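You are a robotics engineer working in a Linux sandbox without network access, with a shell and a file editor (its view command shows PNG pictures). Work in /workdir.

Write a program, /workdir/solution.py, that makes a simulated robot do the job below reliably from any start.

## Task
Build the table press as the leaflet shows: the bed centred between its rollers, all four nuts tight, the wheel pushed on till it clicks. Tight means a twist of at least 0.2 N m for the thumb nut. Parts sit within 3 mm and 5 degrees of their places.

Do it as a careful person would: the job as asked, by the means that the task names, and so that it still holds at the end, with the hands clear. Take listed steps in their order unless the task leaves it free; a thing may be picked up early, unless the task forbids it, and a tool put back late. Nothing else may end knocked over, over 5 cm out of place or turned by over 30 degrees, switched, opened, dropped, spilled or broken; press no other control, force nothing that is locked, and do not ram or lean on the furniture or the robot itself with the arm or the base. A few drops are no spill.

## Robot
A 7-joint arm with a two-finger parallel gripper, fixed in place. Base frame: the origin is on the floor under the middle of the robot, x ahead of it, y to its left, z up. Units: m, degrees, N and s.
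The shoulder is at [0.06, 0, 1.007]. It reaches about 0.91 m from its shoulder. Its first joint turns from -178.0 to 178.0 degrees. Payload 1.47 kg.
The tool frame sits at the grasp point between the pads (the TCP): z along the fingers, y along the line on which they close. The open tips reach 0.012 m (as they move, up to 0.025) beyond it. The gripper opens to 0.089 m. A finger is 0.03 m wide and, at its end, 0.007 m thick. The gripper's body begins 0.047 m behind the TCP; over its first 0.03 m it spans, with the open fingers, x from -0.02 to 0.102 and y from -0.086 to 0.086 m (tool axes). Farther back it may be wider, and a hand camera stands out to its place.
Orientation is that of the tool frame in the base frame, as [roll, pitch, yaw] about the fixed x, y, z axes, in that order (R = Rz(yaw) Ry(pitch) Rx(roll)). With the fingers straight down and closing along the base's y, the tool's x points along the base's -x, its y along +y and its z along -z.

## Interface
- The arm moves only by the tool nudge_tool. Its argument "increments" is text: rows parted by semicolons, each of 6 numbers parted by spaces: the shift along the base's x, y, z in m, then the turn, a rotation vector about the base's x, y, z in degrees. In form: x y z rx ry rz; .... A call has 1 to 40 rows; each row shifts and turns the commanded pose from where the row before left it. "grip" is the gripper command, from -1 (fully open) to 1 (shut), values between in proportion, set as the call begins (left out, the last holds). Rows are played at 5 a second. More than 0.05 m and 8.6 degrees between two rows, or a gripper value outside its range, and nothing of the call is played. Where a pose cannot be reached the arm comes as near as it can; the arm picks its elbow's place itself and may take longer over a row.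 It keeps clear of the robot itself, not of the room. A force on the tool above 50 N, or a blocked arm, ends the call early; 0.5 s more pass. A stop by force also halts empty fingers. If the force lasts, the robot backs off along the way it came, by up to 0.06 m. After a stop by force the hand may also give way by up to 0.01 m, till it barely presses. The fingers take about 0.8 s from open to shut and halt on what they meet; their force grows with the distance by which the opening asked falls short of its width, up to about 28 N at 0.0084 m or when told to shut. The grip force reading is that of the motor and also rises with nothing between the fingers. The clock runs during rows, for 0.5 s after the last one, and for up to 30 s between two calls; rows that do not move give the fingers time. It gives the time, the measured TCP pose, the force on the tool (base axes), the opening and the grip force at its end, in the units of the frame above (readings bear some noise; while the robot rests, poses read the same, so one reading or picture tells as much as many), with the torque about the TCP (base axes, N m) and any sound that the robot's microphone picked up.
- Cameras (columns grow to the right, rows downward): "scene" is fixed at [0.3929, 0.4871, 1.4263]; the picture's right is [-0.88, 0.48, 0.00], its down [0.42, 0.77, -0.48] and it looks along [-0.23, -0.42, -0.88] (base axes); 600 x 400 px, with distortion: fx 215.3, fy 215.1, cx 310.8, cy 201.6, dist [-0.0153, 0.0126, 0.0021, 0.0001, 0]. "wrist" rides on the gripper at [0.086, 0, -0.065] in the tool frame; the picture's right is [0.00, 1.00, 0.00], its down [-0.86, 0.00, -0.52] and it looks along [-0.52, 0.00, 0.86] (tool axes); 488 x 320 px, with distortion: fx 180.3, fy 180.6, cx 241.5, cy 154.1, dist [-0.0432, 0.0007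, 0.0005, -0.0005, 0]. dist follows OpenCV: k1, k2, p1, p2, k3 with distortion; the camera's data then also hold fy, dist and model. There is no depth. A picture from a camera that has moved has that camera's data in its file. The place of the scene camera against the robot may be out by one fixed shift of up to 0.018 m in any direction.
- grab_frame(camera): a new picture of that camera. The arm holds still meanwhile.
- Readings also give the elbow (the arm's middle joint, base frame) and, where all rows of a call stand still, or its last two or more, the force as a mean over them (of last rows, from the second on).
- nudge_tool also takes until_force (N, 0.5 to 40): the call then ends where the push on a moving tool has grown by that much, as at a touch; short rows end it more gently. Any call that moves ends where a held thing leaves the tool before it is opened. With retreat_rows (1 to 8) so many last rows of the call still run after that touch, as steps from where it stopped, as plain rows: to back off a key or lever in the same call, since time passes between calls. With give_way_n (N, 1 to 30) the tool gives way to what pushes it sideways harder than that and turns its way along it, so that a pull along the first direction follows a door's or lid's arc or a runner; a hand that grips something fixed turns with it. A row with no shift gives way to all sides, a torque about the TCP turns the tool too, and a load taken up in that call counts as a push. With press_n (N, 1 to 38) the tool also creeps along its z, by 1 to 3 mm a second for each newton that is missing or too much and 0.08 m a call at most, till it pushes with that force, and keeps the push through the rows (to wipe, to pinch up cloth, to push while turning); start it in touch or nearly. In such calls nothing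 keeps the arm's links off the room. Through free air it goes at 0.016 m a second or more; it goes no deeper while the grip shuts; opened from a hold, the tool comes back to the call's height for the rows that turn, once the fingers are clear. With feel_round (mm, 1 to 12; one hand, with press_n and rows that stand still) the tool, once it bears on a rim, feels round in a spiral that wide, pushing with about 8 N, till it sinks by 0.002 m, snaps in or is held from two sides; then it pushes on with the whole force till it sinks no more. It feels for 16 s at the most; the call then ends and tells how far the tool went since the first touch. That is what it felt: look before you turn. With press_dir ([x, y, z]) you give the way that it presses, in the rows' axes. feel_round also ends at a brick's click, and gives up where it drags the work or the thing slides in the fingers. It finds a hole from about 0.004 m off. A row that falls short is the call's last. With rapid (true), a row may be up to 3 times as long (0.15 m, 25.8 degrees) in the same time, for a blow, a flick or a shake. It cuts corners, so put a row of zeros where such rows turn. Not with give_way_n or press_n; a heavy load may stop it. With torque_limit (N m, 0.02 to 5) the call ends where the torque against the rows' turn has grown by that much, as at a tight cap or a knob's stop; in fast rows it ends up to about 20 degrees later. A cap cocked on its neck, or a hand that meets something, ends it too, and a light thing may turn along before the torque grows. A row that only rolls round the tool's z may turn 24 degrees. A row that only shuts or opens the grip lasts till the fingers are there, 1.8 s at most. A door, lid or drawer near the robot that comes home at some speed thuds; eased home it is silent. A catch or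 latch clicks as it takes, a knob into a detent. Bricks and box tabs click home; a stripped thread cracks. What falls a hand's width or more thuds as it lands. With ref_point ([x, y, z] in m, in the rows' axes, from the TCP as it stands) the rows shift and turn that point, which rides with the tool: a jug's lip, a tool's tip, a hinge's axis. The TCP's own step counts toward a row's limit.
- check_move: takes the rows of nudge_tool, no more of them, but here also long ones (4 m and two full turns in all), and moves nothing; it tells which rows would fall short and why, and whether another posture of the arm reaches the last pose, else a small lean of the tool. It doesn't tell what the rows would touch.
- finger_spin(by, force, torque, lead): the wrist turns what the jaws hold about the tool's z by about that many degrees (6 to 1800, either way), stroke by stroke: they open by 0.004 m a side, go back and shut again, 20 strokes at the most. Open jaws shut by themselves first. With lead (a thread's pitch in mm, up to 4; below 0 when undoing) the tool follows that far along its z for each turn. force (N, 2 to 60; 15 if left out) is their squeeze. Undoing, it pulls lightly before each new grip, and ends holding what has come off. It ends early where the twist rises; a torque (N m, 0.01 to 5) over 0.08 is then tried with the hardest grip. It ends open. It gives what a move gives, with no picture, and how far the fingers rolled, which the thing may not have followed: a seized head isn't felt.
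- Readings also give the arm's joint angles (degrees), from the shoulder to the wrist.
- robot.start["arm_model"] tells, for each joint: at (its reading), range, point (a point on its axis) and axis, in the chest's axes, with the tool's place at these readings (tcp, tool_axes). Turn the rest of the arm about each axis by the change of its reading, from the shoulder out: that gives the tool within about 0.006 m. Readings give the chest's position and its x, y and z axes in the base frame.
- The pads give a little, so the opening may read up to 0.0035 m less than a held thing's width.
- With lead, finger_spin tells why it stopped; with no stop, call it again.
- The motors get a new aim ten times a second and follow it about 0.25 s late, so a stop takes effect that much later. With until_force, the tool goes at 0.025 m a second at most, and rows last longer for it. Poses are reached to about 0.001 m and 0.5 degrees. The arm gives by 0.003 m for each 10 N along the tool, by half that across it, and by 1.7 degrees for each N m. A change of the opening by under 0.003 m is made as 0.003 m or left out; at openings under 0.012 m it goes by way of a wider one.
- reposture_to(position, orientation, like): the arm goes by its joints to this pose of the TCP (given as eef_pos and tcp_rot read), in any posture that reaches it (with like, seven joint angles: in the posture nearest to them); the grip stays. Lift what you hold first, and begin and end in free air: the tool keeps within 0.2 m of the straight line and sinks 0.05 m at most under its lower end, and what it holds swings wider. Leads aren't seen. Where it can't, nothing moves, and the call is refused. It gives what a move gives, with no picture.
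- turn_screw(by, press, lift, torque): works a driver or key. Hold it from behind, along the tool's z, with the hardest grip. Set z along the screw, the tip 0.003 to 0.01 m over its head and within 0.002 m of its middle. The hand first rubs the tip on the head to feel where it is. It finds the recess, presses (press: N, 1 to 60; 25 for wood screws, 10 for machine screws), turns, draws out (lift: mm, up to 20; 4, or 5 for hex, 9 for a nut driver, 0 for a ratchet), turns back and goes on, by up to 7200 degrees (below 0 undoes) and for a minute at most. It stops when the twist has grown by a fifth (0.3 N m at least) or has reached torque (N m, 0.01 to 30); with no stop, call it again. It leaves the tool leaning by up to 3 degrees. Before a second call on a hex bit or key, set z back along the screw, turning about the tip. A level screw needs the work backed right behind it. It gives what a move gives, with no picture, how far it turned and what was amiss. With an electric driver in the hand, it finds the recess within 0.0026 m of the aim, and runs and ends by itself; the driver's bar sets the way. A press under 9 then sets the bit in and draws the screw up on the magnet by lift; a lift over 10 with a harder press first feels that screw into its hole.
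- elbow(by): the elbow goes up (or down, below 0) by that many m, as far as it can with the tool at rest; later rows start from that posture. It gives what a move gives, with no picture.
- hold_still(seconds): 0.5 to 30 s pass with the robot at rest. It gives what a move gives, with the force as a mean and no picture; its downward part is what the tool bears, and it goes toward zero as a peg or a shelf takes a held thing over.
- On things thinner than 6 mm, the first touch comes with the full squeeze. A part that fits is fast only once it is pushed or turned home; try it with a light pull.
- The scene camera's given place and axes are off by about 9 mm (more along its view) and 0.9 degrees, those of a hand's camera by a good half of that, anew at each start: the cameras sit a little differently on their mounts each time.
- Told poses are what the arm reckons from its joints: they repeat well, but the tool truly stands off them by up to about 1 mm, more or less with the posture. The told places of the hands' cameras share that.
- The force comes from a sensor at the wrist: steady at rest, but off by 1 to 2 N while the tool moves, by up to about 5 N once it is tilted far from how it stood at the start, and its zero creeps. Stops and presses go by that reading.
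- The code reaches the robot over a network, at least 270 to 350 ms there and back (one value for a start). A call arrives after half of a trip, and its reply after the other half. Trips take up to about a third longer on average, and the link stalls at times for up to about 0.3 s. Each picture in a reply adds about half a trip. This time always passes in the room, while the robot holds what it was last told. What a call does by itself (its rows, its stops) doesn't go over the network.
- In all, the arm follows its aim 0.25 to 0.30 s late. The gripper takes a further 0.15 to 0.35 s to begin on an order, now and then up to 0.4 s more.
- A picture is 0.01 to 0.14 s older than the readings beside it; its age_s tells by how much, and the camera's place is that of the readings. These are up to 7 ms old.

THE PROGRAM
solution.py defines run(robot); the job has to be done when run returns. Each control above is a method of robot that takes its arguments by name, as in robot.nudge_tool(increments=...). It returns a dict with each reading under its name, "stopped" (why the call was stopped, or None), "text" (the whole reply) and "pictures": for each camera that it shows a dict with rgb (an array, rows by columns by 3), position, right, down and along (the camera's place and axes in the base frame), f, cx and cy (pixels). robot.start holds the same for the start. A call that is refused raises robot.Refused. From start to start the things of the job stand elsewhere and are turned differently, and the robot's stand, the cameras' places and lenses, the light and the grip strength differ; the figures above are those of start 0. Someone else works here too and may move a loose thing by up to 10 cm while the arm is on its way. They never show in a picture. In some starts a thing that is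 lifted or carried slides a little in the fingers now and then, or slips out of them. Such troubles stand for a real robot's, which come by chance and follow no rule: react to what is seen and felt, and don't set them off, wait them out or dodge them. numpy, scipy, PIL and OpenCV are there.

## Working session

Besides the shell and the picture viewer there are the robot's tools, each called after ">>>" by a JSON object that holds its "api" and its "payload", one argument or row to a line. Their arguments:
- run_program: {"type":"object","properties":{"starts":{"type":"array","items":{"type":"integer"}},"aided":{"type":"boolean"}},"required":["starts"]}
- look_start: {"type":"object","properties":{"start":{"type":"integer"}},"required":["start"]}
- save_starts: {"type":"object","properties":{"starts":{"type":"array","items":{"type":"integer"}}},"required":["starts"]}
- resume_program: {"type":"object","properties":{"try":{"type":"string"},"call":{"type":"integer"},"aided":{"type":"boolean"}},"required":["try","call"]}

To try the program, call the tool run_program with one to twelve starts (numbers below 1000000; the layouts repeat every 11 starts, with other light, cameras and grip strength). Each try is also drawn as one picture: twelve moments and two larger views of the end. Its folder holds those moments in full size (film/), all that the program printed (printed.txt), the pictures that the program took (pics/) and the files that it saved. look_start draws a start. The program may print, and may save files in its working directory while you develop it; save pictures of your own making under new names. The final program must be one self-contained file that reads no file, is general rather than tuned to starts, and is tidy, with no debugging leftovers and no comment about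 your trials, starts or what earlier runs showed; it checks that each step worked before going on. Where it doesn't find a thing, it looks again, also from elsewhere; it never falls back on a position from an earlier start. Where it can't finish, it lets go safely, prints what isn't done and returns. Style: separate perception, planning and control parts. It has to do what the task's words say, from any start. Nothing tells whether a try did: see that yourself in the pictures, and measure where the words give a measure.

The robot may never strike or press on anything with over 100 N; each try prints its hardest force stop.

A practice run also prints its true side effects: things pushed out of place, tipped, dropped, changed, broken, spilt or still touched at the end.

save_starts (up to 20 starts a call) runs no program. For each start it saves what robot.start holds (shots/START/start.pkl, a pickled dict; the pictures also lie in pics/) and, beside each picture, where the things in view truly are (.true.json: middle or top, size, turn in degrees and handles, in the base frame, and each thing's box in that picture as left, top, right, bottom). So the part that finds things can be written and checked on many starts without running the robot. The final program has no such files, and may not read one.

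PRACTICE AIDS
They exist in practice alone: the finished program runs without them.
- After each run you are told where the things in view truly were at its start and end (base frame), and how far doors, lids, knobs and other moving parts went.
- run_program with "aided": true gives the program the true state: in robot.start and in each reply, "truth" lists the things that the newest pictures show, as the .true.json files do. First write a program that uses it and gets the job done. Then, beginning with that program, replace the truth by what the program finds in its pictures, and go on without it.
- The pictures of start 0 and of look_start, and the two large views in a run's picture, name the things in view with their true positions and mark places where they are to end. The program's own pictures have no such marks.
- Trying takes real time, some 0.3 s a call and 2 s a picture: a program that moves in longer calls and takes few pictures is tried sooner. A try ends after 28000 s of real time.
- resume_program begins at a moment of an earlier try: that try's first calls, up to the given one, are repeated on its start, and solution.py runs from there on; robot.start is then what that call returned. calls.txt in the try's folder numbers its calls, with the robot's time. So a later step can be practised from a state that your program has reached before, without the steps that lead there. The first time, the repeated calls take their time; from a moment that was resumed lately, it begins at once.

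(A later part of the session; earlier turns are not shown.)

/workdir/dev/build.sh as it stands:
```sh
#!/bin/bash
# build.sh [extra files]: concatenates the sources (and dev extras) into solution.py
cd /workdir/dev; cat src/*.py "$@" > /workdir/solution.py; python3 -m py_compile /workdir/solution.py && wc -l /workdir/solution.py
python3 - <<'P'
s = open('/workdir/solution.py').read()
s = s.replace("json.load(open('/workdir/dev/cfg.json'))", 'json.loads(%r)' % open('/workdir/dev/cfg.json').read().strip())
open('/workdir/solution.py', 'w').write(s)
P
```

View /workdir/runs/031_start29/film.png

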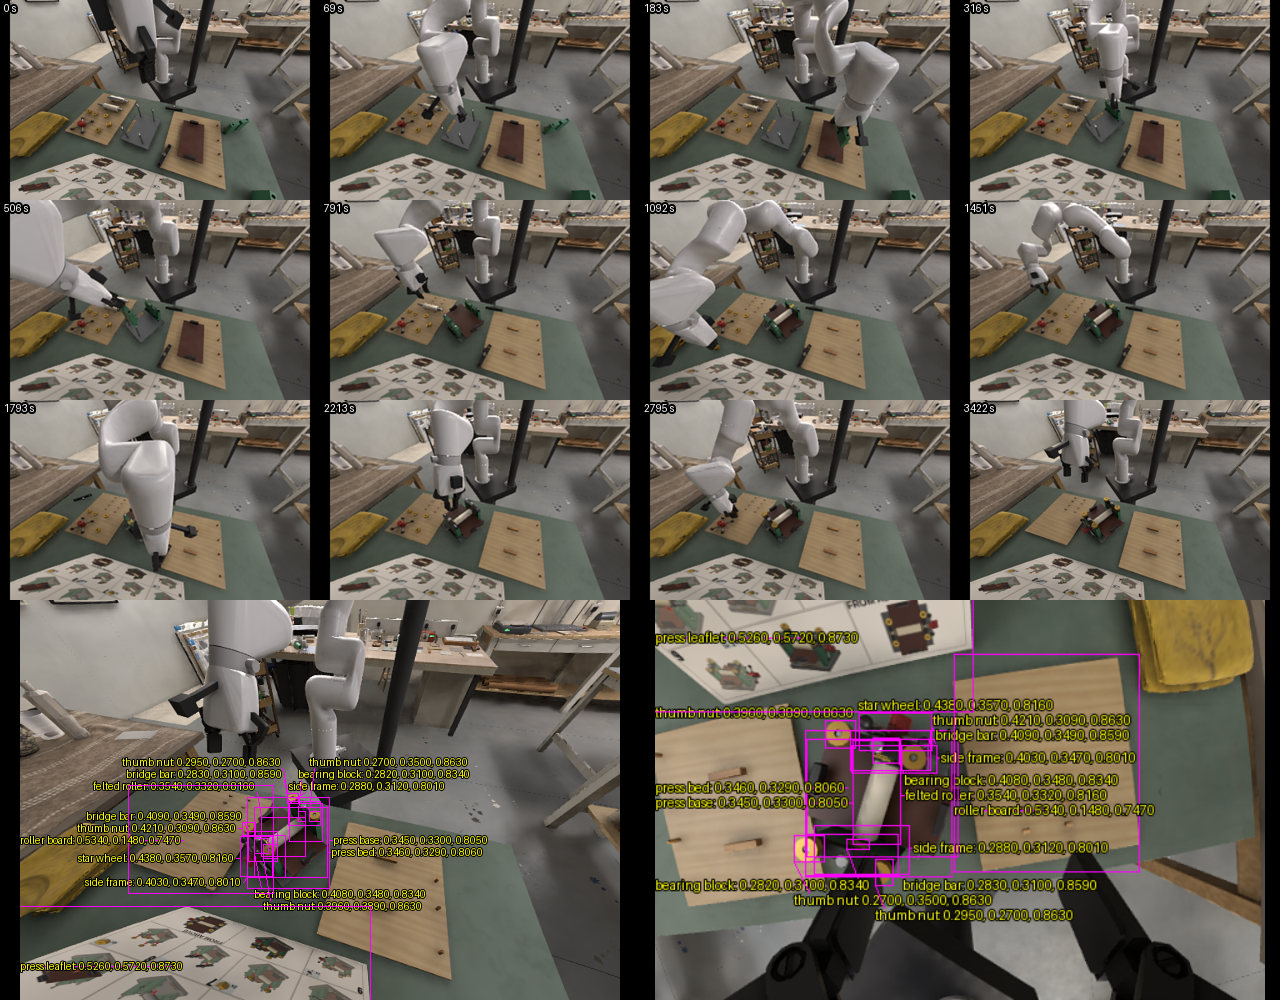

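>>> {"api": "run_program", "payload": {
  "starts": [45,46,47,38,40,48,50,53]
}}

```text
start 45: the program ran to its end; ended at 2560 s after 657 calls; force stops 0; side effects: none; picture: runs/032_start45/film.png
truly, at the start (base frame, m): press base middle [0.382, 0.274, 0.805], turned -133.0 degrees; side frame middle [-0.022, 0.542, 0.785], turned -59.0 degrees; side frame middle [0.182, 0.764, 0.785], turned 34.0 degrees; bare roller middle [0.489, 0.041, 0.764], turned 45.0 degrees; felted roller middle [0.546, 0.083, 0.764], turned 45.0 degrees; press bed middle [0.211, 0.496, 0.772], turned -45.0 degrees; bearing block middle [0.374, 0.084, 0.752], turned 31.0 degrees; bridge bar middle [0.093, 0.377, 0.758], turned -123.0 degrees; bearing block middle [0.692, 0.237, 0.752], turned 66.0 degrees; bridge bar middle [0.354, 0.454, 0.759], turned 154.0 degrees; thumb nut middle [0.625, 0.191, 0.755], turned -168.0 degrees; thumb nut middle [0.59, 0.155, 0.755], turned 62.0 degrees; thumb nut middle [0.615, 0.103, 0.755], turned -45.0 degrees; thumb nut middle [0.665, 0.054, 0.755], turned -45.0 degrees; star wheel middle [0.699, 0.138, 0.765], turned -45.0 degrees; roller board middle [0.585, 0.108, 0.747], turned -45.0 degrees
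truly, at the end (base frame, m): press base middle [0.382, 0.274, 0.805], turned -133.0 degrees; side frame middle [0.423, 0.318, 0.801], turned -132.0 degrees; side frame middle [0.341, 0.229, 0.801], turned 47.0 degrees; felted roller middle [0.375, 0.267, 0.816], turned 137.0 degrees; press bed middle [0.381, 0.274, 0.806], turned -133.0 degrees; bearing block middle [0.427, 0.322, 0.834], turned -132.0 degrees; bridge bar middle [0.338, 0.225, 0.859], turned 47.0 degrees; bearing block middle [0.337, 0.226, 0.834], turned 47.0 degrees; bridge bar middle [0.427, 0.322, 0.859], turned -133.0 degrees; thumb nut middle [0.306, 0.253, 0.863], turned -121.0 degrees; thumb nut middle [0.368, 0.197, 0.863], turned -111.0 degrees; thumb nut middle [0.457, 0.294, 0.863], turned 26.0 degrees; thumb nut middle [0.395, 0.351, 0.863], turned -28.0 degrees; star wheel middle [0.316, 0.203, 0.816], turned 137.0 degrees; roller board middle [0.585, 0.108, 0.747], turned -45.0 degrees; press leaflet middle [0.529, 0.588, 0.873], turned -43.0 degrees
The press is built.

start 46: the program ran to its end; ended at 2810 s after 668 calls; force stops 0; side effects: none; picture: runs/032_start46/film.png
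truly, at the start (base frame, m): press base middle [0.517, 0.425, 0.805], turned 131.0 degrees; side frame middle [0.211, 0.81, 0.785], turned 88.0 degrees; side frame middle [0.083, 0.706, 0.785], turned -164.0 degrees; bare roller middle [0.56, 0.112, 0.764], turned 45.0 degrees; felted roller middle [0.616, 0.154, 0.764], turned 45.0 degrees; press bed middle [0.282, 0.566, 0.772], turned -45.0 degrees; bearing block middle [0.63, 0.375, 0.751], turned -137.0 degrees; bridge bar middle [0.191, 0.428, 0.759], turned -115.0 degrees; bearing block middle [0.798, 0.448, 0.751], turned -42.0 degrees; bridge bar middle [0.413, 0.53, 0.761], turned 160.0 degrees; thumb nut middle [0.698, 0.285, 0.755], turned -45.0 degrees; thumb nut middle [0.645, 0.232, 0.755], turned -45.0 degrees; thumb nut middle [0.676, 0.16, 0.755], turned 129.0 degrees; thumb nut middle [0.735, 0.125, 0.755], turned -45.0 degrees; star wheel middle [0.77, 0.209, 0.765], turned -45.0 degrees
truly, at the end (base frame, m): press base middle [0.517, 0.425, 0.805], turned 131.0 degrees; side frame middle [0.556, 0.379, 0.801], turned 131.0 degrees; side frame middle [0.477, 0.47, 0.801], turned -49.0 degrees; felted roller middle [0.511, 0.432, 0.816], turned -139.0 degrees; press bed middle [0.517, 0.424, 0.806], turned -49.0 degrees; bearing block middle [0.56, 0.375, 0.834], turned 131.0 degrees; bridge bar middle [0.474, 0.474, 0.859], turned 131.0 degrees; bearing block middle [0.474, 0.474, 0.834], turned -49.0 degrees; bridge bar middle [0.56, 0.376, 0.859], turned 131.0 degrees; thumb nut middle [0.442, 0.447, 0.863], turned -161.0 degrees; thumb nut middle [0.505, 0.502, 0.863], turned -65.0 degrees; thumb nut middle [0.528, 0.347, 0.863], turned 178.0 degrees; thumb nut middle [0.592, 0.403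, 0.863], turned -112.0 degrees; star wheel middle [0.453, 0.498, 0.816], turned 41.0 degrees; roller board middle [0.655, 0.179, 0.747], turned -45.0 degrees
Setback: the robot refused a move (it found no way there; nothing moved).
The press is built.

start 47: the program ran to its end; ended at 1275 s after 397 calls; force stops 0; side effects: none; picture: runs/032_start47/film.png
truly, at the start (base frame, m): press base middle [0.495, 0.33, 0.805], turned 47.0 degrees; side frame middle [0.157, 0.702, 0.785], turned -58.0 degrees; side frame middle [0.31, 0.682, 0.792], turned -69.0 degrees; bare roller middle [0.56, 0.041, 0.764], turned 45.0 degrees; felted roller middle [0.616, 0.083, 0.764], turned 45.0 degrees; press bed middle [0.267, 0.482, 0.772], turned -47.0 degrees; bearing block middle [0.593, 0.253, 0.751], turned 135.0 degrees; bridge bar middle [0.321, 0.327, 0.748], turned -44.0 degrees; bearing block middle [0.76, 0.279, 0.751], turned -118.0 degrees; bridge bar middle [0.419, 0.483, 0.761], turned 135.0 degrees; thumb nut middle [0.685, 0.217, 0.755], turned 50.0 degrees; thumb nut middle [0.645, 0.161, 0.755], turned -45.0 degrees; thumb nut middle [0.686, 0.103, 0.755], turned -45.0 degrees; thumb nut middle [0.735, 0.054, 0.755], turned -45.0 degrees; star wheel middle [0.77, 0.138, 0.765], turned -45.0 degrees
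truly, at the end (base frame, m): press base middle [0.459, 0.306, 0.805], turned 73.0 degrees; side frame middle [0.157, 0.702, 0.785], turned -58.0 degrees; side frame middle [0.441, 0.248, 0.801], turned 74.0 degrees; bare roller middle [0.56, 0.041, 0.764], turned 45.0 degrees; felted roller middle [0.616, 0.083, 0.764], turned 45.0 degrees; press bed middle [0.267, 0.482, 0.772], turned -47.0 degrees; bearing block middle [0.593, 0.253, 0.751], turned 135.0 degrees; bridge bar middle [0.321, 0.327, 0.748], turned -44.0 degrees; bearing block middle [0.76, 0.279, 0.751], turned -118.0 degrees; bridge bar middle [0.419, 0.483, 0.761], turned 135.0 degrees; thumb nut middle [0.685, 0.217, 0.755], turned 50.0 degrees; thumb nut middle [0.645, 0.161, 0.755], turned -45.0 degrees; thumb nut middle [0.686, 0.103, 0.755], turned -45.0 degrees; thumb nut middle [0.735, 0.054, 0.755], turned -45.0 degrees; star wheel middle [0.77, 0.138, 0.765], turned -45.0 degrees; roller board middle [0.655, 0.108, 0.747], turned -45.0 degrees
Setback: the press is not to be found.
Setback: the press is not to be found.
Setback: the press is not to be found.
Setback: the press is not to be found.
Setback: the press is not to be found.
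Setback: the press is not to be found.
Setback: the press is not to be found.
Setback: the press is not to be found.
Setback: the press is not to be found.
Setback: the press is not to be found.
Stopped: 10 tries in a row have failed. Not done: side frame, side frame, bare roller, bed, felted roller, bearing block, bearing block, bridge bar, bridge bar, thumb nut, thumb nut, thumb nut, thumb nut, star wheel.

start 38: the program ran to its end; ended at 3700 s after 892 calls; force stops 0; side effects: none; picture: runs/032_start38/film.png
truly, at the start (base frame, m): press base middle [0.454, 0.394, 0.805], turned -142.0 degrees; side frame middle [0.037, 0.673, 0.789], turned -176.0 degrees; side frame middle [0.217, 0.778, 0.791], turned 115.0 degrees; bare roller middle [0.489, 0.112, 0.764], turned 45.0 degrees; felted roller middle [0.546, 0.154, 0.764], turned 45.0 degrees; press bed middle [0.194, 0.564, 0.772], turned -44.0 degrees; bearing block middle [0.639, 0.046, 0.759], turned 128.0 degrees; bridge bar middle [0.214, 0.441, 0.761], turned -44.0 degrees; bearing block middle [0.731, 0.366, 0.751], turned -137.0 degrees; bridge bar middle [0.341, 0.532, 0.76], turned 5.0 degrees; thumb nut middle [0.621, 0.267, 0.755], turned 75.0 degrees; thumb nut middle [0.574, 0.232, 0.755], turned -45.0 degrees; thumb nut middle [0.615, 0.174, 0.755], turned -45.0 degrees; thumb nut middle [0.665, 0.124, 0.755], turned -45.0 degrees; star wheel middle [0.699, 0.209, 0.765], turned -45.0 degrees
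truly, at the end (base frame, m): press base middle [0.454, 0.394, 0.805], turned -142.0 degrees; side frame middle [0.407, 0.357, 0.801], turned 38.0 degrees; side frame middle [0.502, 0.432, 0.801], turned -142.0 degrees; felted roller middle [0.447, 0.389, 0.816], turned -51.0 degrees; press bed middle [0.454, 0.394, 0.806], turned -142.0 degrees; bearing block middle [0.403, 0.354, 0.834], turned 38.0 degrees; bridge bar middle [0.402, 0.354, 0.859], turned -142.0 degrees; bearing block middle [0.506, 0.436, 0.834], turned -142.0 degrees; bridge bar middle [0.505, 0.436, 0.859], turned 39.0 degrees; thumb nut middle [0.376, 0.386, 0.863], turned -91.0 degrees; thumb nut middle [0.428, 0.32, 0.863], turned 56.0 degrees; thumb nut middle [0.532, 0.402, 0.863], turned 122.0 degrees; thumb nut middle [0.48, 0.468, 0.863], turned 82.0 degrees; star wheel middle [0.378, 0.335, 0.816], turned -52.0 degrees; roller board middle [0.585, 0.178, 0.747], turned -45.0 degrees
Setback: the bearing block slipped out of the fingers.
Setback: the thumb nut slipped out of the fingers.
Setback: the thumb nut slipped out of the fingers.
Setback: the star wheel slipped out of the fingers.
The press is built.

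start 40: the program ran to its end; ended at 2777 s after 696 calls; force stops 0; side effects: none; picture: runs/032_start40/film.png
truly, at the start (base frame, m): press base middle [0.372, 0.357, 0.805], turned 41.0 degrees; side frame middle [-0.051, 0.589, 0.785], turned -101.0 degrees; side frame middle [0.131, 0.833, 0.785], turned 124.0 degrees; bare roller middle [0.437, 0.082, 0.764], turned 44.0 degrees; felted roller middle [0.495, 0.123, 0.764], turned 44.0 degrees; press bed middle [0.176, 0.531, 0.772], turned -45.0 degrees; bearing block middle [0.52, 0.25, 0.759], turned -3.0 degrees; bridge bar middle [0.142, 0.315, 0.748], turned -126.0 degrees; bearing block middle [0.709, 0.357, 0.751], turned -56.0 degrees; bridge bar middle [0.329, 0.528, 0.761], turned 120.0 degrees; thumb nut middle [0.578, 0.253, 0.755], turned -46.0 degrees; thumb nut middle [0.527, 0.177, 0.755], turned 56.0 degrees; thumb nut middle [0.582, 0.132, 0.755], turned 43.0 degrees; thumb nut middle [0.613, 0.092, 0.755], turned -46.0 degrees; star wheel middle [0.649, 0.176, 0.765], turned -46.0 degrees; frame board middle [0.168, 0.54, 0.753], turned -45.0 degrees
truly, at the end (base frame, m): press base middle [0.345, 0.328, 0.805], turned 16.0 degrees; side frame middle [0.286, 0.311, 0.801], turned 16.0 degrees; side frame middle [0.404, 0.346, 0.801], turned -164.0 degrees; felted roller middle [0.353, 0.331, 0.816], turned 106.0 degrees; press bed middle [0.345, 0.328, 0.806], turned -164.0 degrees; bearing block middle [0.281, 0.31, 0.834], turned 16.0 degrees; bridge bar middle [0.282, 0.309, 0.859], turned 16.0 degrees; bearing block middle [0.409, 0.347, 0.834], turned 16.0 degrees; bridge bar middle [0.409, 0.346, 0.859], turned -164.0 degrees; thumb nut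 middle [0.42, 0.306, 0.863], turned 45.0 degrees; thumb nut middle [0.397, 0.387, 0.863], turned -147.0 degrees; thumb nut middle [0.27, 0.35, 0.863], turned 30.0 degrees; thumb nut middle [0.293, 0.269, 0.863], turned -36.0 degrees; star wheel middle [0.437, 0.355, 0.816], turned 106.0 degrees; roller board middle [0.534, 0.148, 0.747], turned -46.0 degrees; press leaflet middle [0.527, 0.572, 0.873], turned -44.0 degrees
Setback: the side frame is not to be seen on its seat.
The press is built.

start 48: the program ran to its end; ended at 3009 s after 702 calls; force stops 0; side effects: none; picture: runs/032_start48/film.png
truly, at the start (base frame, m): press base middle [0.47, 0.348, 0.805], turned -122.0 degrees; side frame middle [0.029, 0.584, 0.785], turned -11.0 degrees; side frame middle [0.073, 0.696, 0.785], turned 47.0 degrees; bare roller middle [0.524, 0.076, 0.764], turned 45.0 degrees; felted roller middle [0.581, 0.119, 0.764], turned 45.0 degrees; press bed middle [0.247, 0.531, 0.772], turned -45.0 degrees; bearing block middle [0.582, 0.271, 0.759], turned -131.0 degrees; bridge bar middle [0.264, 0.407, 0.761], turned -45.0 degrees; bridge bar middle [0.391, 0.486, 0.758], turned 120.0 degrees; thumb nut middle [0.663, 0.25, 0.755], turned -45.0 degrees; thumb nut middle [0.609, 0.197, 0.755], turned -45.0 degrees; thumb nut middle [0.651, 0.139, 0.755], turned -45.0 degrees; thumb nut middle [0.7, 0.089, 0.755], turned -45.0 degrees; star wheel middle [0.735, 0.173, 0.765], turned -45.0 degrees
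truly, at the end (base frame, m): press base middle [0.47, 0.348, 0.805], turned -122.0 degrees; side frame middle [0.502, 0.398, 0.801], turned -122.0 degrees; side frame middle [0.437, 0.296, 0.801], turned 58.0 degrees; felted roller middle [0.465, 0.34, 0.816], turned -32.0 degrees; press bed middle [0.47, 0.347, 0.806], turned -122.0 degrees; bearing block middle [0.505, 0.403, 0.834], turned -122.0 degrees; bridge bar middle [0.434, 0.292, 0.859], turned -122.0 degrees; bearing block middle [0.434, 0.291, 0.834], turned -122.0 degrees; bridge bar middle [0.504, 0.403, 0.859], turned 57.0 degrees; thumb nut middle [0.399, 0.314, 0.863], turned -107.0 degrees; thumb nut middle [0.47, 0.269, 0.863], turned 72.0 degrees; thumb nut middle [0.54, 0.381, 0.863], turned -164.0 degrees; thumb nut middle [0.469, 0.426, 0.863], turned -163.0 degrees; star wheel middle [0.418, 0.266, 0.816], turned 148.0 degrees; roller board middle [0.62, 0.144, 0.747], turned -45.0 degrees; frame board middle [0.238, 0.54, 0.753], turned -45.0 degrees
Setback: the bearing block slipped out of the fingers.
Setback: the nut does not come tight.
The press is built.

start 50: the program ran to its end; ended at 2692 s after 660 calls; force stops 0; side effects: none; picture: runs/032_start50/film.png
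truly, at the start (base frame, m): press base middle [0.376, 0.379, 0.805], turned 9.0 degrees; side frame middle [0.039, 0.698, 0.785], turned -37.0 degrees; side frame middle [0.163, 0.767, 0.79], turned 7.0 degrees; bare roller middle [0.454, 0.076, 0.764], turned 45.0 degrees; felted roller middle [0.51, 0.119, 0.764], turned 45.0 degrees; press bed middle [0.176, 0.531, 0.772], turned -45.0 degrees; bearing block middle [0.484, 0.287, 0.752], turned 102.0 degrees; bridge bar middle [0.146, 0.343, 0.761], turned -31.0 degrees; bearing block middle [0.655, 0.335, 0.751], turned -96.0 degrees; bridge bar middle [0.3, 0.513, 0.761], turned -45.0 degrees; thumb nut middle [0.592, 0.25, 0.755], turned -45.0 degrees; thumb nut middle [0.531, 0.203, 0.755], turned 42.0 degrees; thumb nut middle [0.58, 0.139, 0.755], turned -45.0 degrees; thumb nut middle [0.629, 0.089, 0.755], turned -45.0 degrees; star wheel middle [0.655, 0.178, 0.765], turned 69.0 degrees; press leaflet middle [0.538, 0.583, 0.873], turned -44.0 degrees
truly, at the end (base frame, m): press base middle [0.376, 0.379, 0.805], turned 9.0 degrees; side frame middle [0.436, 0.388, 0.801], turned -171.0 degrees; side frame middle [0.316, 0.369, 0.801], turned 9.0 degrees; felted roller middle [0.385, 0.38, 0.816], turned 99.0 degrees; press bed middle [0.376, 0.379, 0.806], turned -171.0 degrees; bearing block middle [0.31, 0.368, 0.834], turned -171.0 degrees; bridge bar middle [0.441, 0.389, 0.859], turned 8.0 degrees; bearing block middle [0.441, 0.389, 0.834], turned 9.0 degrees; bridge bar middle [0.312, 0.369, 0.859], turned 9.0 degrees; thumb nut middle [0.448, 0.347, 0.863], turned -35.0 degrees; thumb nut middle [0.435, 0.43, 0.863], turned 98.0 degrees; thumb nut middle [0.305, 0.411, 0.863], turned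 -23.0 degrees; thumb nut middle [0.317, 0.327, 0.863], turned -83.0 degrees; star wheel middle [0.471, 0.394, 0.816], turned -73.0 degrees; roller board middle [0.549, 0.144, 0.747], turned -45.0 degrees; press leaflet middle [0.538, 0.583, 0.873], turned -44.0 degrees
Setback: the star wheel slipped out of the fingers.
The press is built.

start 53: the program ran to its end; ended at 2907 s after 754 calls; force stops 0; side effects: none; picture: runs/032_start53/film.png
truly, at the start (base frame, m): press base middle [0.44, 0.444, 0.805], turned -145.0 degrees; side frame middle [0.1, 0.587, 0.793], turned -39.0 degrees; side frame middle [0.107, 0.747, 0.785], turned 109.0 degrees; bare roller middle [0.513, 0.142, 0.764], turned 48.0 degrees; felted roller middle [0.568, 0.188, 0.764], turned 48.0 degrees; press bed middle [0.247, 0.602, 0.772], turned -45.0 degrees; bearing block middle [0.44, 0.266, 0.751], turned -115.0 degrees; bridge bar middle [0.213, 0.44, 0.761], turned 146.0 degrees; bearing block middle [0.643, 0.383, 0.759], turned -146.0 degrees; bridge bar middle [0.37, 0.584, 0.761], turned -45.0 degrees; thumb nut middle [0.642, 0.323, 0.755], turned -42.0 degrees; thumb nut middle [0.592, 0.267, 0.755], turned -42.0 degrees; thumb nut middle [0.636, 0.212, 0.755], turned -42.0 degrees; thumb nut middle [0.688, 0.165, 0.755], turned -42.0 degrees; star wheel middle [0.718, 0.251, 0.765], turned -42.0 degrees; frame board middle [0.238, 0.61, 0.753], turned -45.0 degrees
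truly, at the end (base frame, m): press base middle [0.44, 0.444, 0.805], turned -145.0 degrees; side frame middle [0.489, 0.479, 0.801], turned -145.0 degrees; side frame middle [0.391, 0.409, 0.801], turned 35.0 degrees; felted roller middle [0.432, 0.438, 0.816], turned 125.0 degrees; press bed middle [0.441, 0.444, 0.806], turned -145.0 degrees; bearing block middle [0.494, 0.482, 0.834], turned -145.0 degrees; bridge bar middle [0.385, 0.407, 0.859], turned -145.0 degrees; bearing block middle [0.386, 0.406, 0.834], turned 35.0 degrees; bridge bar middle [0.493, 0.482, 0.859], turned 35.0 degrees; thumb nut middle [0.362, 0.441, 0.863], turned 40.0 degrees; thumb nut middle [0.41, 0.372, 0.863], turned 139.0 degrees; thumb nut middle [0.518, 0.448, 0.863], turned 51.0 degrees; thumb nut middle [0.47, 0.516, 0.863], turned 112.0 degrees; star wheel middle [0.361, 0.387, 0.816], turned -54.0 degrees; roller board middle [0.605, 0.215, 0.747], turned -42.0 degrees
Setback: the thumb nut slipped out of the fingers.
Setback: the thumb nut slipped out of the fingers.
The press is built.
```

```bash
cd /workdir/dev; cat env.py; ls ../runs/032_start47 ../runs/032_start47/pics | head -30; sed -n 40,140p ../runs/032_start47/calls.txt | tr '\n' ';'
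```

```text
import glob,os
os.environ.setdefault('OMP_NUM_THREADS','1'); os.environ.setdefault('OPENBLAS_NUM_THREADS','1')
for f in sorted(glob.glob('/workdir/dev/src/*.py'))+['/workdir/dev/dbg.py']: exec(compile(open(f).read(),f,'exec'))
cv2.setNumThreads(1)
NAMES={'press base':BASE,'side frame':FRAME,'bare roller':BARE_ROLLER,'felted roller':FELTED_ROLLER,'press bed':BED,'bearing block':BLOCK,'bridge bar':BAR,'thumb nut':NUT,'star wheel':WHEEL,'roller board':BOARD,'frame board':BOARD,'press leaflet':LEAFLET}
def oldview(p,m,w=WIDEST): return View(p,m,(camera_pose(p)@inverse(m.told))[:3,3],w)
def survey_set(s):
    m=Mount(told_mount(startof(s))); V=[oldview(loadpic(f),m) for f in wristfiles(f'009_start{s}')]
    return m,V,[t for t in json.load(open(f'/workdir/runs/009_start{s}/truth.json')) if t['name'] in NAMES]
PARTS={p.name:p for p in NAMES.values()}
def room_of(s):
    m,V,th=survey_set(s); m.place,m.neutral,bench,L=pickle.load(open(f'/workdir/dev/room{s}.pkl','rb'))
    K=Room(V[1:10]); K.things=[Thing(PARTS[n],T) for n,T in L]; return m,V,th,K
ALLP = [LEAFLET, BASE, BOARD, BED, FRAME, WHEEL, FELTED_ROLLER, BARE_ROLLER, BAR, NUT, BLOCK]
def part_of(k): return ALLP[k] if isinstance(k,int) else Part('clutter',Shape([box(*(np.array(k[:2])*2e3),(0,70))],spacing=20),{})
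class Run:
    def __init__(s,name):
        s.dir=(glob.glob(f'/workdir/runs/{name}') or glob.glob(f'/workdir/runs/{name}*'))[0]; s.meta,s.events=pickle.load(open(s.dir+'/views.pkl','rb'))
        s.files=sorted(glob.glob(s.dir+'/pics/*wrist.png'),key=lambda f:int(os.path.basename(f).split('_')[0]))[-len(s.meta):]
    def view(s,i,mount=None):
        d=s.meta[i]
        if mount is None: mount=Mount(d['mount'][0]); mount.place=d['mount'][1].copy(); mount.neutral=d['mount'][2]
        v=View(loadpic(s.files[i]),mount,d['pos'],d['opening'],ALLP[d['load'][0]].shape.solids.at(d['load'][1]) if d['load'] else Solids()); v.index=i; return v
    def room(s,i):
        K=Room.__new__(Room); K.clutter=Solids(); K.things=[Thing(part_of(k),T,c) for k,T,c in s.meta[i]['things']]
        st=sorted(glob.glob(s.dir+'/state*.pkl'))
        if st: K.cells,K.bare,cl=pickle.load(open(st[0],'rb'))['room']; K.inland=inland(K.bare); K.clutter=Solids(**cl) if isinstance(cl,dict) else Solids()
        return K
    def show(s,idx,kinds=None,size=380,cols=4):
        ims=[]
        for i in idx:
            es=[e for e in s.events if i in e[1] and (not kinds or e[0] in kinds)]
            order={'held':0,'refine':1,'rec':0,'still':0,'follow':2}; es.sort(key=lambda e:order[e[0]])
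            items=[(ALLP[k].shape,T) for e in es for k,T in e[2]] or [(BASE.shape,shift(9,9,9))]
            ims.append(overlay(s.view(i),items,size,label=f'v{i} '+(es[0][0] if es else '')))
        sheet(ims,cols=min(cols,len(ims)))
def arm_of(s):
    st=startof(s); return Kinematics(st['arm_model'],pose(np.transpose(st['chest axes']),st['chest position']),pose(Rotation.from_euler('xyz',st['tcp_rot'],degrees=True).as_matrix(),st['eef_pos']),np.sign(st['pictures']['scene']['position'][1]))
def true_room(s):
    m,V,th,K=room_of(s); K.things=[x for x in K.things if x.part not in (BLOCK,NUT)]
    for t in th:
        if t['name']=='bearing block': K.things.append(Thing(BLOCK,shift(t['centre'])@turn(Z,t['yaw'])@turn(X,t['tilt'])@shift(0,0,-0.011)))
        if t['name']=='thumb nut': K.things.append(Thing(NUT,shift(t['centre'])@shift(0,0,-0.007)))
    return m,K
def built(K,n):
    P=Press(K.all(BASE)[0])
    for seat in SEATS[:n]:
        x=min((t for t in K.all(seat.part) if t not in P.things),key=lambda t:np.linalg.norm(t.middle-P.base.middle)); x.pose=P.target(seat); P.fitted[seat]=x
    return P
def tinfo(arm,t):
    if t is None: return 'NONE'
    q,a=arm.solve([t.source@t.grasp,t.target@t.grasp])
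    return 'c%.1f w%.0f %s lean %.0f/%.0f j4 %.0f/%.0f j5 %.0f/%.0f j6 %.0f/%.0f j7 %.0f/%.0f'%(t.cost,t.hold.width*1e3,(carry(t.grasp,[0,0,tip_reach(t.hold.width)])*1e3).round().astype(int),*[angle_of((T@t.grasp)[:3,2],-Z) for T in (t.source,t.target)],*q[:,3:].T.ravel())
def state(run,k):
    R=Run(run); s=pickle.load(open(R.dir+'/state%d.pkl'%k,'rb')); arm=Kinematics.__new__(Kinematics); vars(arm).update(s['model'])
    K=Room.__new__(Room); K.cells,K.bare,cl=s['room']; K.inland=inland(K.bare); K.clutter=Solids(**cl) if isinstance(cl,dict) else Solids(); K.things=[Thing(part_of(k),T,c) for k,T,c in s['things']]
    P=Press(K.all(BASE)[0]); P.fitted={SEATS[k]:K.things[i] for k,i in s['fitted'].items()}; m=Mount(np.eye(4)); vars(m).update(s['mount']); return R,arm,K,P,m
../runs/032_start47:
calls.txt
film
film.png
pics
printed.txt
solution.py

../runs/032_start47/pics:
000_scene.json
000_scene.png
000_wrist.json
000_wrist.png
004_wrist.json
004_wrist.png
006_wrist.json
006_wrist.png
009_wrist.json
009_wrist.png
011_wrist.json
011_wrist.png
014_wrist.json
014_wrist.png
016_wrist.json
016_wrist.png
019_wrist.json
019_wrist.png
021_wrist.json
021_wrist.png
024_wrist.json
40 137.1 s nudge_tool;41 137.5 s grab_frame;42 143.1 s nudge_tool;43 145.3 s nudge_tool;44 154.2 s nudge_tool;45 159.2 s nudge_tool;46 161.1 s reposture_to;47 165.9 s nudge_tool;48 166.3 s grab_frame;49 168.6 s nudge_tool;50 172.7 s nudge_tool;51 174.5 s nudge_tool;52 176.2 s nudge_tool;53 178.9 s nudge_tool;54 179.4 s grab_frame;55 192.2 s nudge_tool;56 206.0 s nudge_tool;57 208.6 s nudge_tool;58 209.0 s grab_frame;59 212.3 s nudge_tool;60 212.7 s grab_frame;61 214.8 s nudge_tool;62 216.5 s nudge_tool;63 219.6 s nudge_tool;64 221.7 s nudge_tool;65 223.4 s nudge_tool;66 224.7 s nudge_tool;67 226.3 s nudge_tool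;68 228.1 s nudge_tool;69 229.4 s nudge_tool;70 238.3 s nudge_tool;71 241.3 s nudge_tool;72 243.4 s nudge_tool;73 270.2 s nudge_tool;74 271.6 s nudge_tool;75 273.6 s nudge_tool;76 276.8 s nudge_tool;77 279.0 s nudge_tool;78 282.9 s nudge_tool;79 284.5 s nudge_tool;80 286.4 s nudge_tool;81 286.8 s grab_frame;82 295.1 s nudge_tool;83 295.5 s grab_frame;84 299.0 s nudge_tool;85 299.3 s grab_frame;86 307.7 s nudge_tool;87 308.1 s grab_frame;88 312.6 s nudge_tool;89 313.0 s grab_frame;90 317.5 s nudge_tool;91 317.9 s grab_frame;92 326.3 s nudge_tool;93 326.6 s grab_frame;94 330.1 s nudge_tool;95 330.5 s grab_frame;96 338.9 s nudge_tool;97 339.3 s grab_frame;98 343.8 s nudge_tool;99 344.3 s grab_frame;100 348.8 s nudge_tool;101 349.2 s grab_frame;102 357.5 s nudge_tool;103 358.1 s grab_frame;104 361.7 s nudge_tool;105 362.1 s grab_frame;106 370.5 s nudge_tool;107 370.9 s grab_frame;108 375.6 s nudge_tool;109 375.9 s grab_frame;110 380.8 s nudge_tool;111 385.3 s nudge_tool;112 385.7 s grab_frame;113 394.1 s nudge_tool;114 394.5 s grab_frame;115 396.8 s nudge_tool;116 397.4 s grab_frame;117 405.7 s nudge_tool;118 406.1 s grab_frame;119 410.6 s nudge_tool;120 411.0 s grab_frame;121 416.9 s nudge_tool;122 417.4 s grab_frame;123 425.7 s nudge_tool;124 426.1 s grab_frame;125 428.4 s nudge_tool;126 428.8 s grab_frame;127 437.1 s nudge_tool;128 437.5 s grab_frame;129 442.1 s nudge_tool;130 442.5 s grab_frame;131 448.3 s nudge_tool;132 448.7 s grab_frame;133 457.2 s nudge_tool;134 457.8 s grab_frame;135 460.1 s nudge_tool;136 460.5 s grab_frame;137 469.0 s nudge_tool;138 469.3 s grab_frame;139 473.9 s nudge_tool;140 474.3 s grab_frame;
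```

View /workdir/runs/032_start47/film.png

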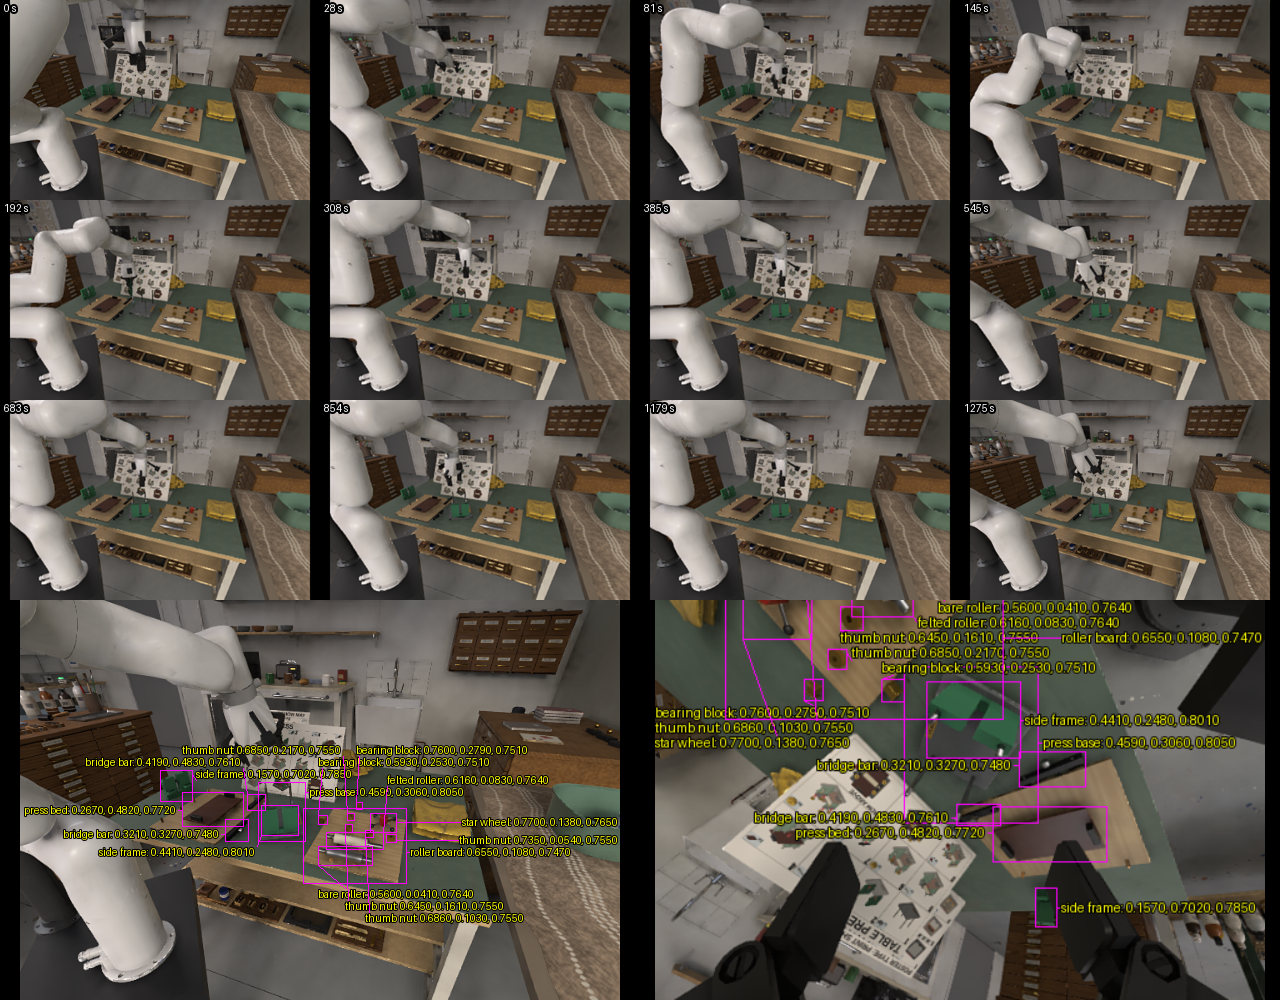

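```bash
cd /workdir/dev; echo '{"stop": 1}' > cfg.json; echo 'TRIES = 2' > /tmp/tries.py; ./build.sh hooks.py /tmp/tries.py; cat lg.sh; cat dbg.py | head -60
```

```text
2737 /workdir/solution.py
#!/bin/bash
# lg.sh RUN [from] [to] [mode]: b=brief, m=medium, c=calls, a=all
f=/workdir/runs/$1/log.txt
awk -F'[][]' -v a=${2:-0} -v b=${3:-99999} '/^\[/{ok=($2>=a&&$2<=b)} ok' $f | sed 's/the force on the tool changed by as much as was asked.*/TOUCH/; s/mean force:/mf/; s/until_force/uf/' | case ${4:-b} in
 b) grep -E '===|SETBACK|FELT|BINDS|SEARCHED|SLID|SEATED|STAGED|False|finge|click|sound|Error|end real|NOTE' ;;
 m) grep -v -e '  \. nudge' -e '  \. repos' -e '^  ' ;;
 c) grep '  \. ' ;;
 a) cat ;;
esac | cut -c1-${5:-170}
import glob,json,sys,os,time,pickle
np.set_printoptions(precision=4,suppress=True,linewidth=170)
def loadpic(f):
    d=json.load(open(f.replace('.png','.json'))); d['rgb']=cv2.imread(f)[:,:,::-1].copy(); return d
def wristfiles(run): return sorted(glob.glob(glob.glob(f'/workdir/runs/{run}')[0]+'/pics/*wrist.png'))
def startof(s): return pickle.load(open(f'/workdir/shots/{s%11}/start.pkl','rb'))
def told_mount(start):
    return inverse(pose(Rotation.from_euler('xyz',start['tcp_rot'],degrees=True).as_matrix(),start['eef_pos']))@camera_pose(start['pictures']['wrist'])
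def overlay(view,items,size=400,focus=None,label=''):
    pts=[]
    for shape,T in items:
        p=shape.seen_lines(carry(inverse(T),view.eye))[0]; pts.append(view.project(carry(T,p)))
    u=pts[0] if focus is None else focus; u=u[view.inside(u,0)]
    if len(u)==0: u=np.array([[0,0],[487,319.]])
    c=(u.min(0)+u.max(0))/2; w=(u.max(0)-u.min(0)).max()*1.15+12; s=size/w
    M=np.array([[s,0,size/2-s*c[0]],[0,s,size/2-s*c[1]]])
    im=cv2.warpAffine((255*(view.rgb/255)**0.7).astype(np.uint8)[:,:,::-1],M,(size,size),flags=cv2.INTER_CUBIC)
    for k,u in enumerate(pts):
        for q in u@M[:,:2].T+M[:,2]:
            if np.abs(q).max()<2000: cv2.circle(im,(int(q[0]*8),int(q[1]*8)),8,[(255,0,255),(255,255,0),(0,255,255)][min(k,2)],-1,cv2.LINE_AA,3)
    cv2.putText(im,label,(4,16),0,0.5,(0,255,255),1); return im
def sheet(ims,name='a',cols=4):
    ims=list(ims)
    while len(ims)%cols: ims.append(ims[0]*0)
    cv2.imwrite(f'/workdir/pics/{name}.png',np.vstack([np.hstack(ims[i:i+cols]) for i in range(0,len(ims),cols)]))
```

>>> {"api": "run_program", "payload": {
  "starts": [47,29,40],
  "aided": true
}}

```text
start 47: the program ran to its end; ended at 569 s after 169 calls; force stops 0; side effects: none; picture: runs/033_start47/film.png
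truly, at the start (base frame, m): press base middle [0.495, 0.33, 0.805], turned 47.0 degrees; side frame middle [0.157, 0.702, 0.785], turned -58.0 degrees; side frame middle [0.31, 0.682, 0.792], turned -69.0 degrees; bare roller middle [0.56, 0.041, 0.764], turned 45.0 degrees; felted roller middle [0.616, 0.083, 0.764], turned 45.0 degrees; press bed middle [0.267, 0.482, 0.772], turned -47.0 degrees; bearing block middle [0.593, 0.253, 0.751], turned 135.0 degrees; bridge bar middle [0.321, 0.327, 0.748], turned -44.0 degrees; bearing block middle [0.76, 0.279, 0.751], turned -118.0 degrees; bridge bar middle [0.419, 0.483, 0.761], turned 135.0 degrees; thumb nut middle [0.685, 0.217, 0.755], turned 50.0 degrees; thumb nut middle [0.645, 0.161, 0.755], turned -45.0 degrees; thumb nut middle [0.686, 0.103, 0.755], turned -45.0 degrees; thumb nut middle [0.735, 0.054, 0.755], turned -45.0 degrees; star wheel middle [0.77, 0.138, 0.765], turned -45.0 degrees
truly, at the end (base frame, m): press base middle [0.462, 0.306, 0.805], turned 72.0 degrees; side frame middle [0.157, 0.702, 0.785], turned -58.0 degrees; side frame middle [0.444, 0.248, 0.801], turned 72.0 degrees; bare roller middle [0.56, 0.041, 0.764], turned 45.0 degrees; felted roller middle [0.616, 0.083, 0.764], turned 45.0 degrees; press bed middle [0.267, 0.482, 0.772], turned -47.0 degrees; bearing block middle [0.593, 0.253, 0.751], turned 135.0 degrees; bridge bar middle [0.321, 0.327, 0.748], turned -44.0 degrees; bearing block middle [0.76, 0.279, 0.751], turned -118.0 degrees; bridge bar middle [0.419, 0.483, 0.761], turned 135.0 degrees; thumb nut middle [0.685, 0.217, 0.755], turned 50.0 degrees; thumb nut middle [0.645, 0.161, 0.755], turned -45.0 degrees; thumb nut middle [0.686, 0.103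, 0.755], turned -45.0 degrees; thumb nut middle [0.735, 0.054, 0.755], turned -45.0 degrees; star wheel middle [0.77, 0.138, 0.765], turned -45.0 degrees; roller board middle [0.655, 0.108, 0.747], turned -45.0 degrees
Setback: the press is not to be found.

start 29: the program ran to its end; ended at 533 s after 146 calls; force stops 0; side effects: none; picture: runs/033_start29/film.png
truly, at the start (base frame, m): press base middle [0.372, 0.358, 0.805], turned 41.0 degrees; side frame middle [-0.052, 0.589, 0.785], turned -101.0 degrees; side frame middle [0.131, 0.833, 0.785], turned 124.0 degrees; bare roller middle [0.437, 0.082, 0.764], turned 44.0 degrees; felted roller middle [0.495, 0.124, 0.764], turned 44.0 degrees; press bed middle [0.176, 0.531, 0.772], turned -45.0 degrees; bearing block middle [0.52, 0.25, 0.759], turned -3.0 degrees; bridge bar middle [0.142, 0.315, 0.748], turned -126.0 degrees; bearing block middle [0.709, 0.357, 0.751], turned -56.0 degrees; bridge bar middle [0.329, 0.528, 0.761], turned 120.0 degrees; thumb nut middle [0.578, 0.253, 0.755], turned -46.0 degrees; thumb nut middle [0.527, 0.177, 0.755], turned 56.0 degrees; thumb nut middle [0.582, 0.132, 0.755], turned 43.0 degrees; thumb nut middle [0.613, 0.092, 0.755], turned -46.0 degrees; star wheel middle [0.649, 0.176, 0.765], turned -46.0 degrees; press leaflet middle [0.526, 0.572, 0.873], turned -44.0 degrees
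truly, at the end (base frame, m): press base middle [0.348, 0.326, 0.805], turned 15.0 degrees; side frame middle [0.655, -0.086, 0.785], turned 0.0 degrees; side frame middle [0.288, 0.311, 0.801], turned 15.0 degrees; bare roller middle [0.437, 0.082, 0.764], turned 44.0 degrees; felted roller middle [0.495, 0.124, 0.764], turned 44.0 degrees; press bed middle [0.237, 0.503, 0.772], turned -58.0 degrees; bearing block middle [0.52, 0.25, 0.759], turned -3.0 degrees; bridge bar middle [0.142, 0.315, 0.748], turned -126.0 degrees; bridge bar middle [0.372, 0.508, 0.761], turned 119.0 degrees; thumb nut middle [0.578, 0.253, 0.755], turned -46.0 degrees; thumb nut middle [0.527, 0.177, 0.755], turned 56.0 degrees; thumb nut middle [0.582, 0.132, 0.755], turned 43.0 degrees; thumb nut middle [0.613, 0.092, 0.755], turned -46.0 degrees; star wheel middle [0.649, 0.176, 0.765], turned -46.0 degrees; frame board middle [0.211, 0.527, 0.753], turned -47.0 degrees; press leaflet middle [0.527, 0.573, 0.873], turned -44.0 degrees
Setback: the hand met something on its way.
Setback: the side frame is not to be seen on its seat.
EXC Setback('2 tries in a row have failed')

start 40: the program ran to its end; ended at 420 s after 121 calls; force stops 0; side effects: none; picture: runs/033_start40/film.png
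truly, at the start (base frame, m): press base middle [0.372, 0.357, 0.805], turned 41.0 degrees; side frame middle [-0.051, 0.589, 0.785], turned -101.0 degrees; side frame middle [0.131, 0.833, 0.785], turned 124.0 degrees; bare roller middle [0.437, 0.082, 0.764], turned 44.0 degrees; felted roller middle [0.495, 0.123, 0.764], turned 44.0 degrees; press bed middle [0.176, 0.531, 0.772], turned -45.0 degrees; bearing block middle [0.52, 0.25, 0.759], turned -3.0 degrees; bridge bar middle [0.142, 0.315, 0.748], turned -126.0 degrees; bearing block middle [0.709, 0.357, 0.751], turned -56.0 degrees; bridge bar middle [0.329, 0.528, 0.761], turned 120.0 degrees; thumb nut middle [0.578, 0.253, 0.755], turned -46.0 degrees; thumb nut middle [0.527, 0.177, 0.755], turned 56.0 degrees; thumb nut middle [0.582, 0.132, 0.755], turned 43.0 degrees; thumb nut middle [0.613, 0.092, 0.755], turned -46.0 degrees; star wheel middle [0.649, 0.176, 0.765], turned -46.0 degrees; frame board middle [0.168, 0.54, 0.753], turned -45.0 degrees
truly, at the end (base frame, m): press base middle [0.345, 0.329, 0.805], turned 17.0 degrees; side frame middle [0.287, 0.312, 0.801], turned 16.0 degrees; side frame middle [0.131, 0.833, 0.785], turned 124.0 degrees; bare roller middle [0.437, 0.082, 0.764], turned 44.0 degrees; felted roller middle [0.495, 0.123, 0.764], turned 44.0 degrees; press bed middle [0.176, 0.531, 0.772], turned -45.0 degrees; bearing block middle [0.52, 0.25, 0.759], turned -3.0 degrees; bridge bar middle [0.142, 0.315, 0.748], turned -126.0 degrees; bearing block middle [0.709, 0.357, 0.751], turned -56.0 degrees; bridge bar middle [0.329, 0.528, 0.761], turned 120.0 degrees; thumb nut middle [0.578, 0.253, 0.755], turned -46.0 degrees; thumb nut middle [0.527, 0.177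, 0.755], turned 56.0 degrees; thumb nut middle [0.582, 0.132, 0.755], turned 43.0 degrees; thumb nut middle [0.613, 0.092, 0.755], turned -46.0 degrees; star wheel middle [0.649, 0.176, 0.765], turned -46.0 degrees; frame board middle [0.168, 0.54, 0.753], turned -45.0 degrees
Setback: the side frame is not to be seen on its seat.
```

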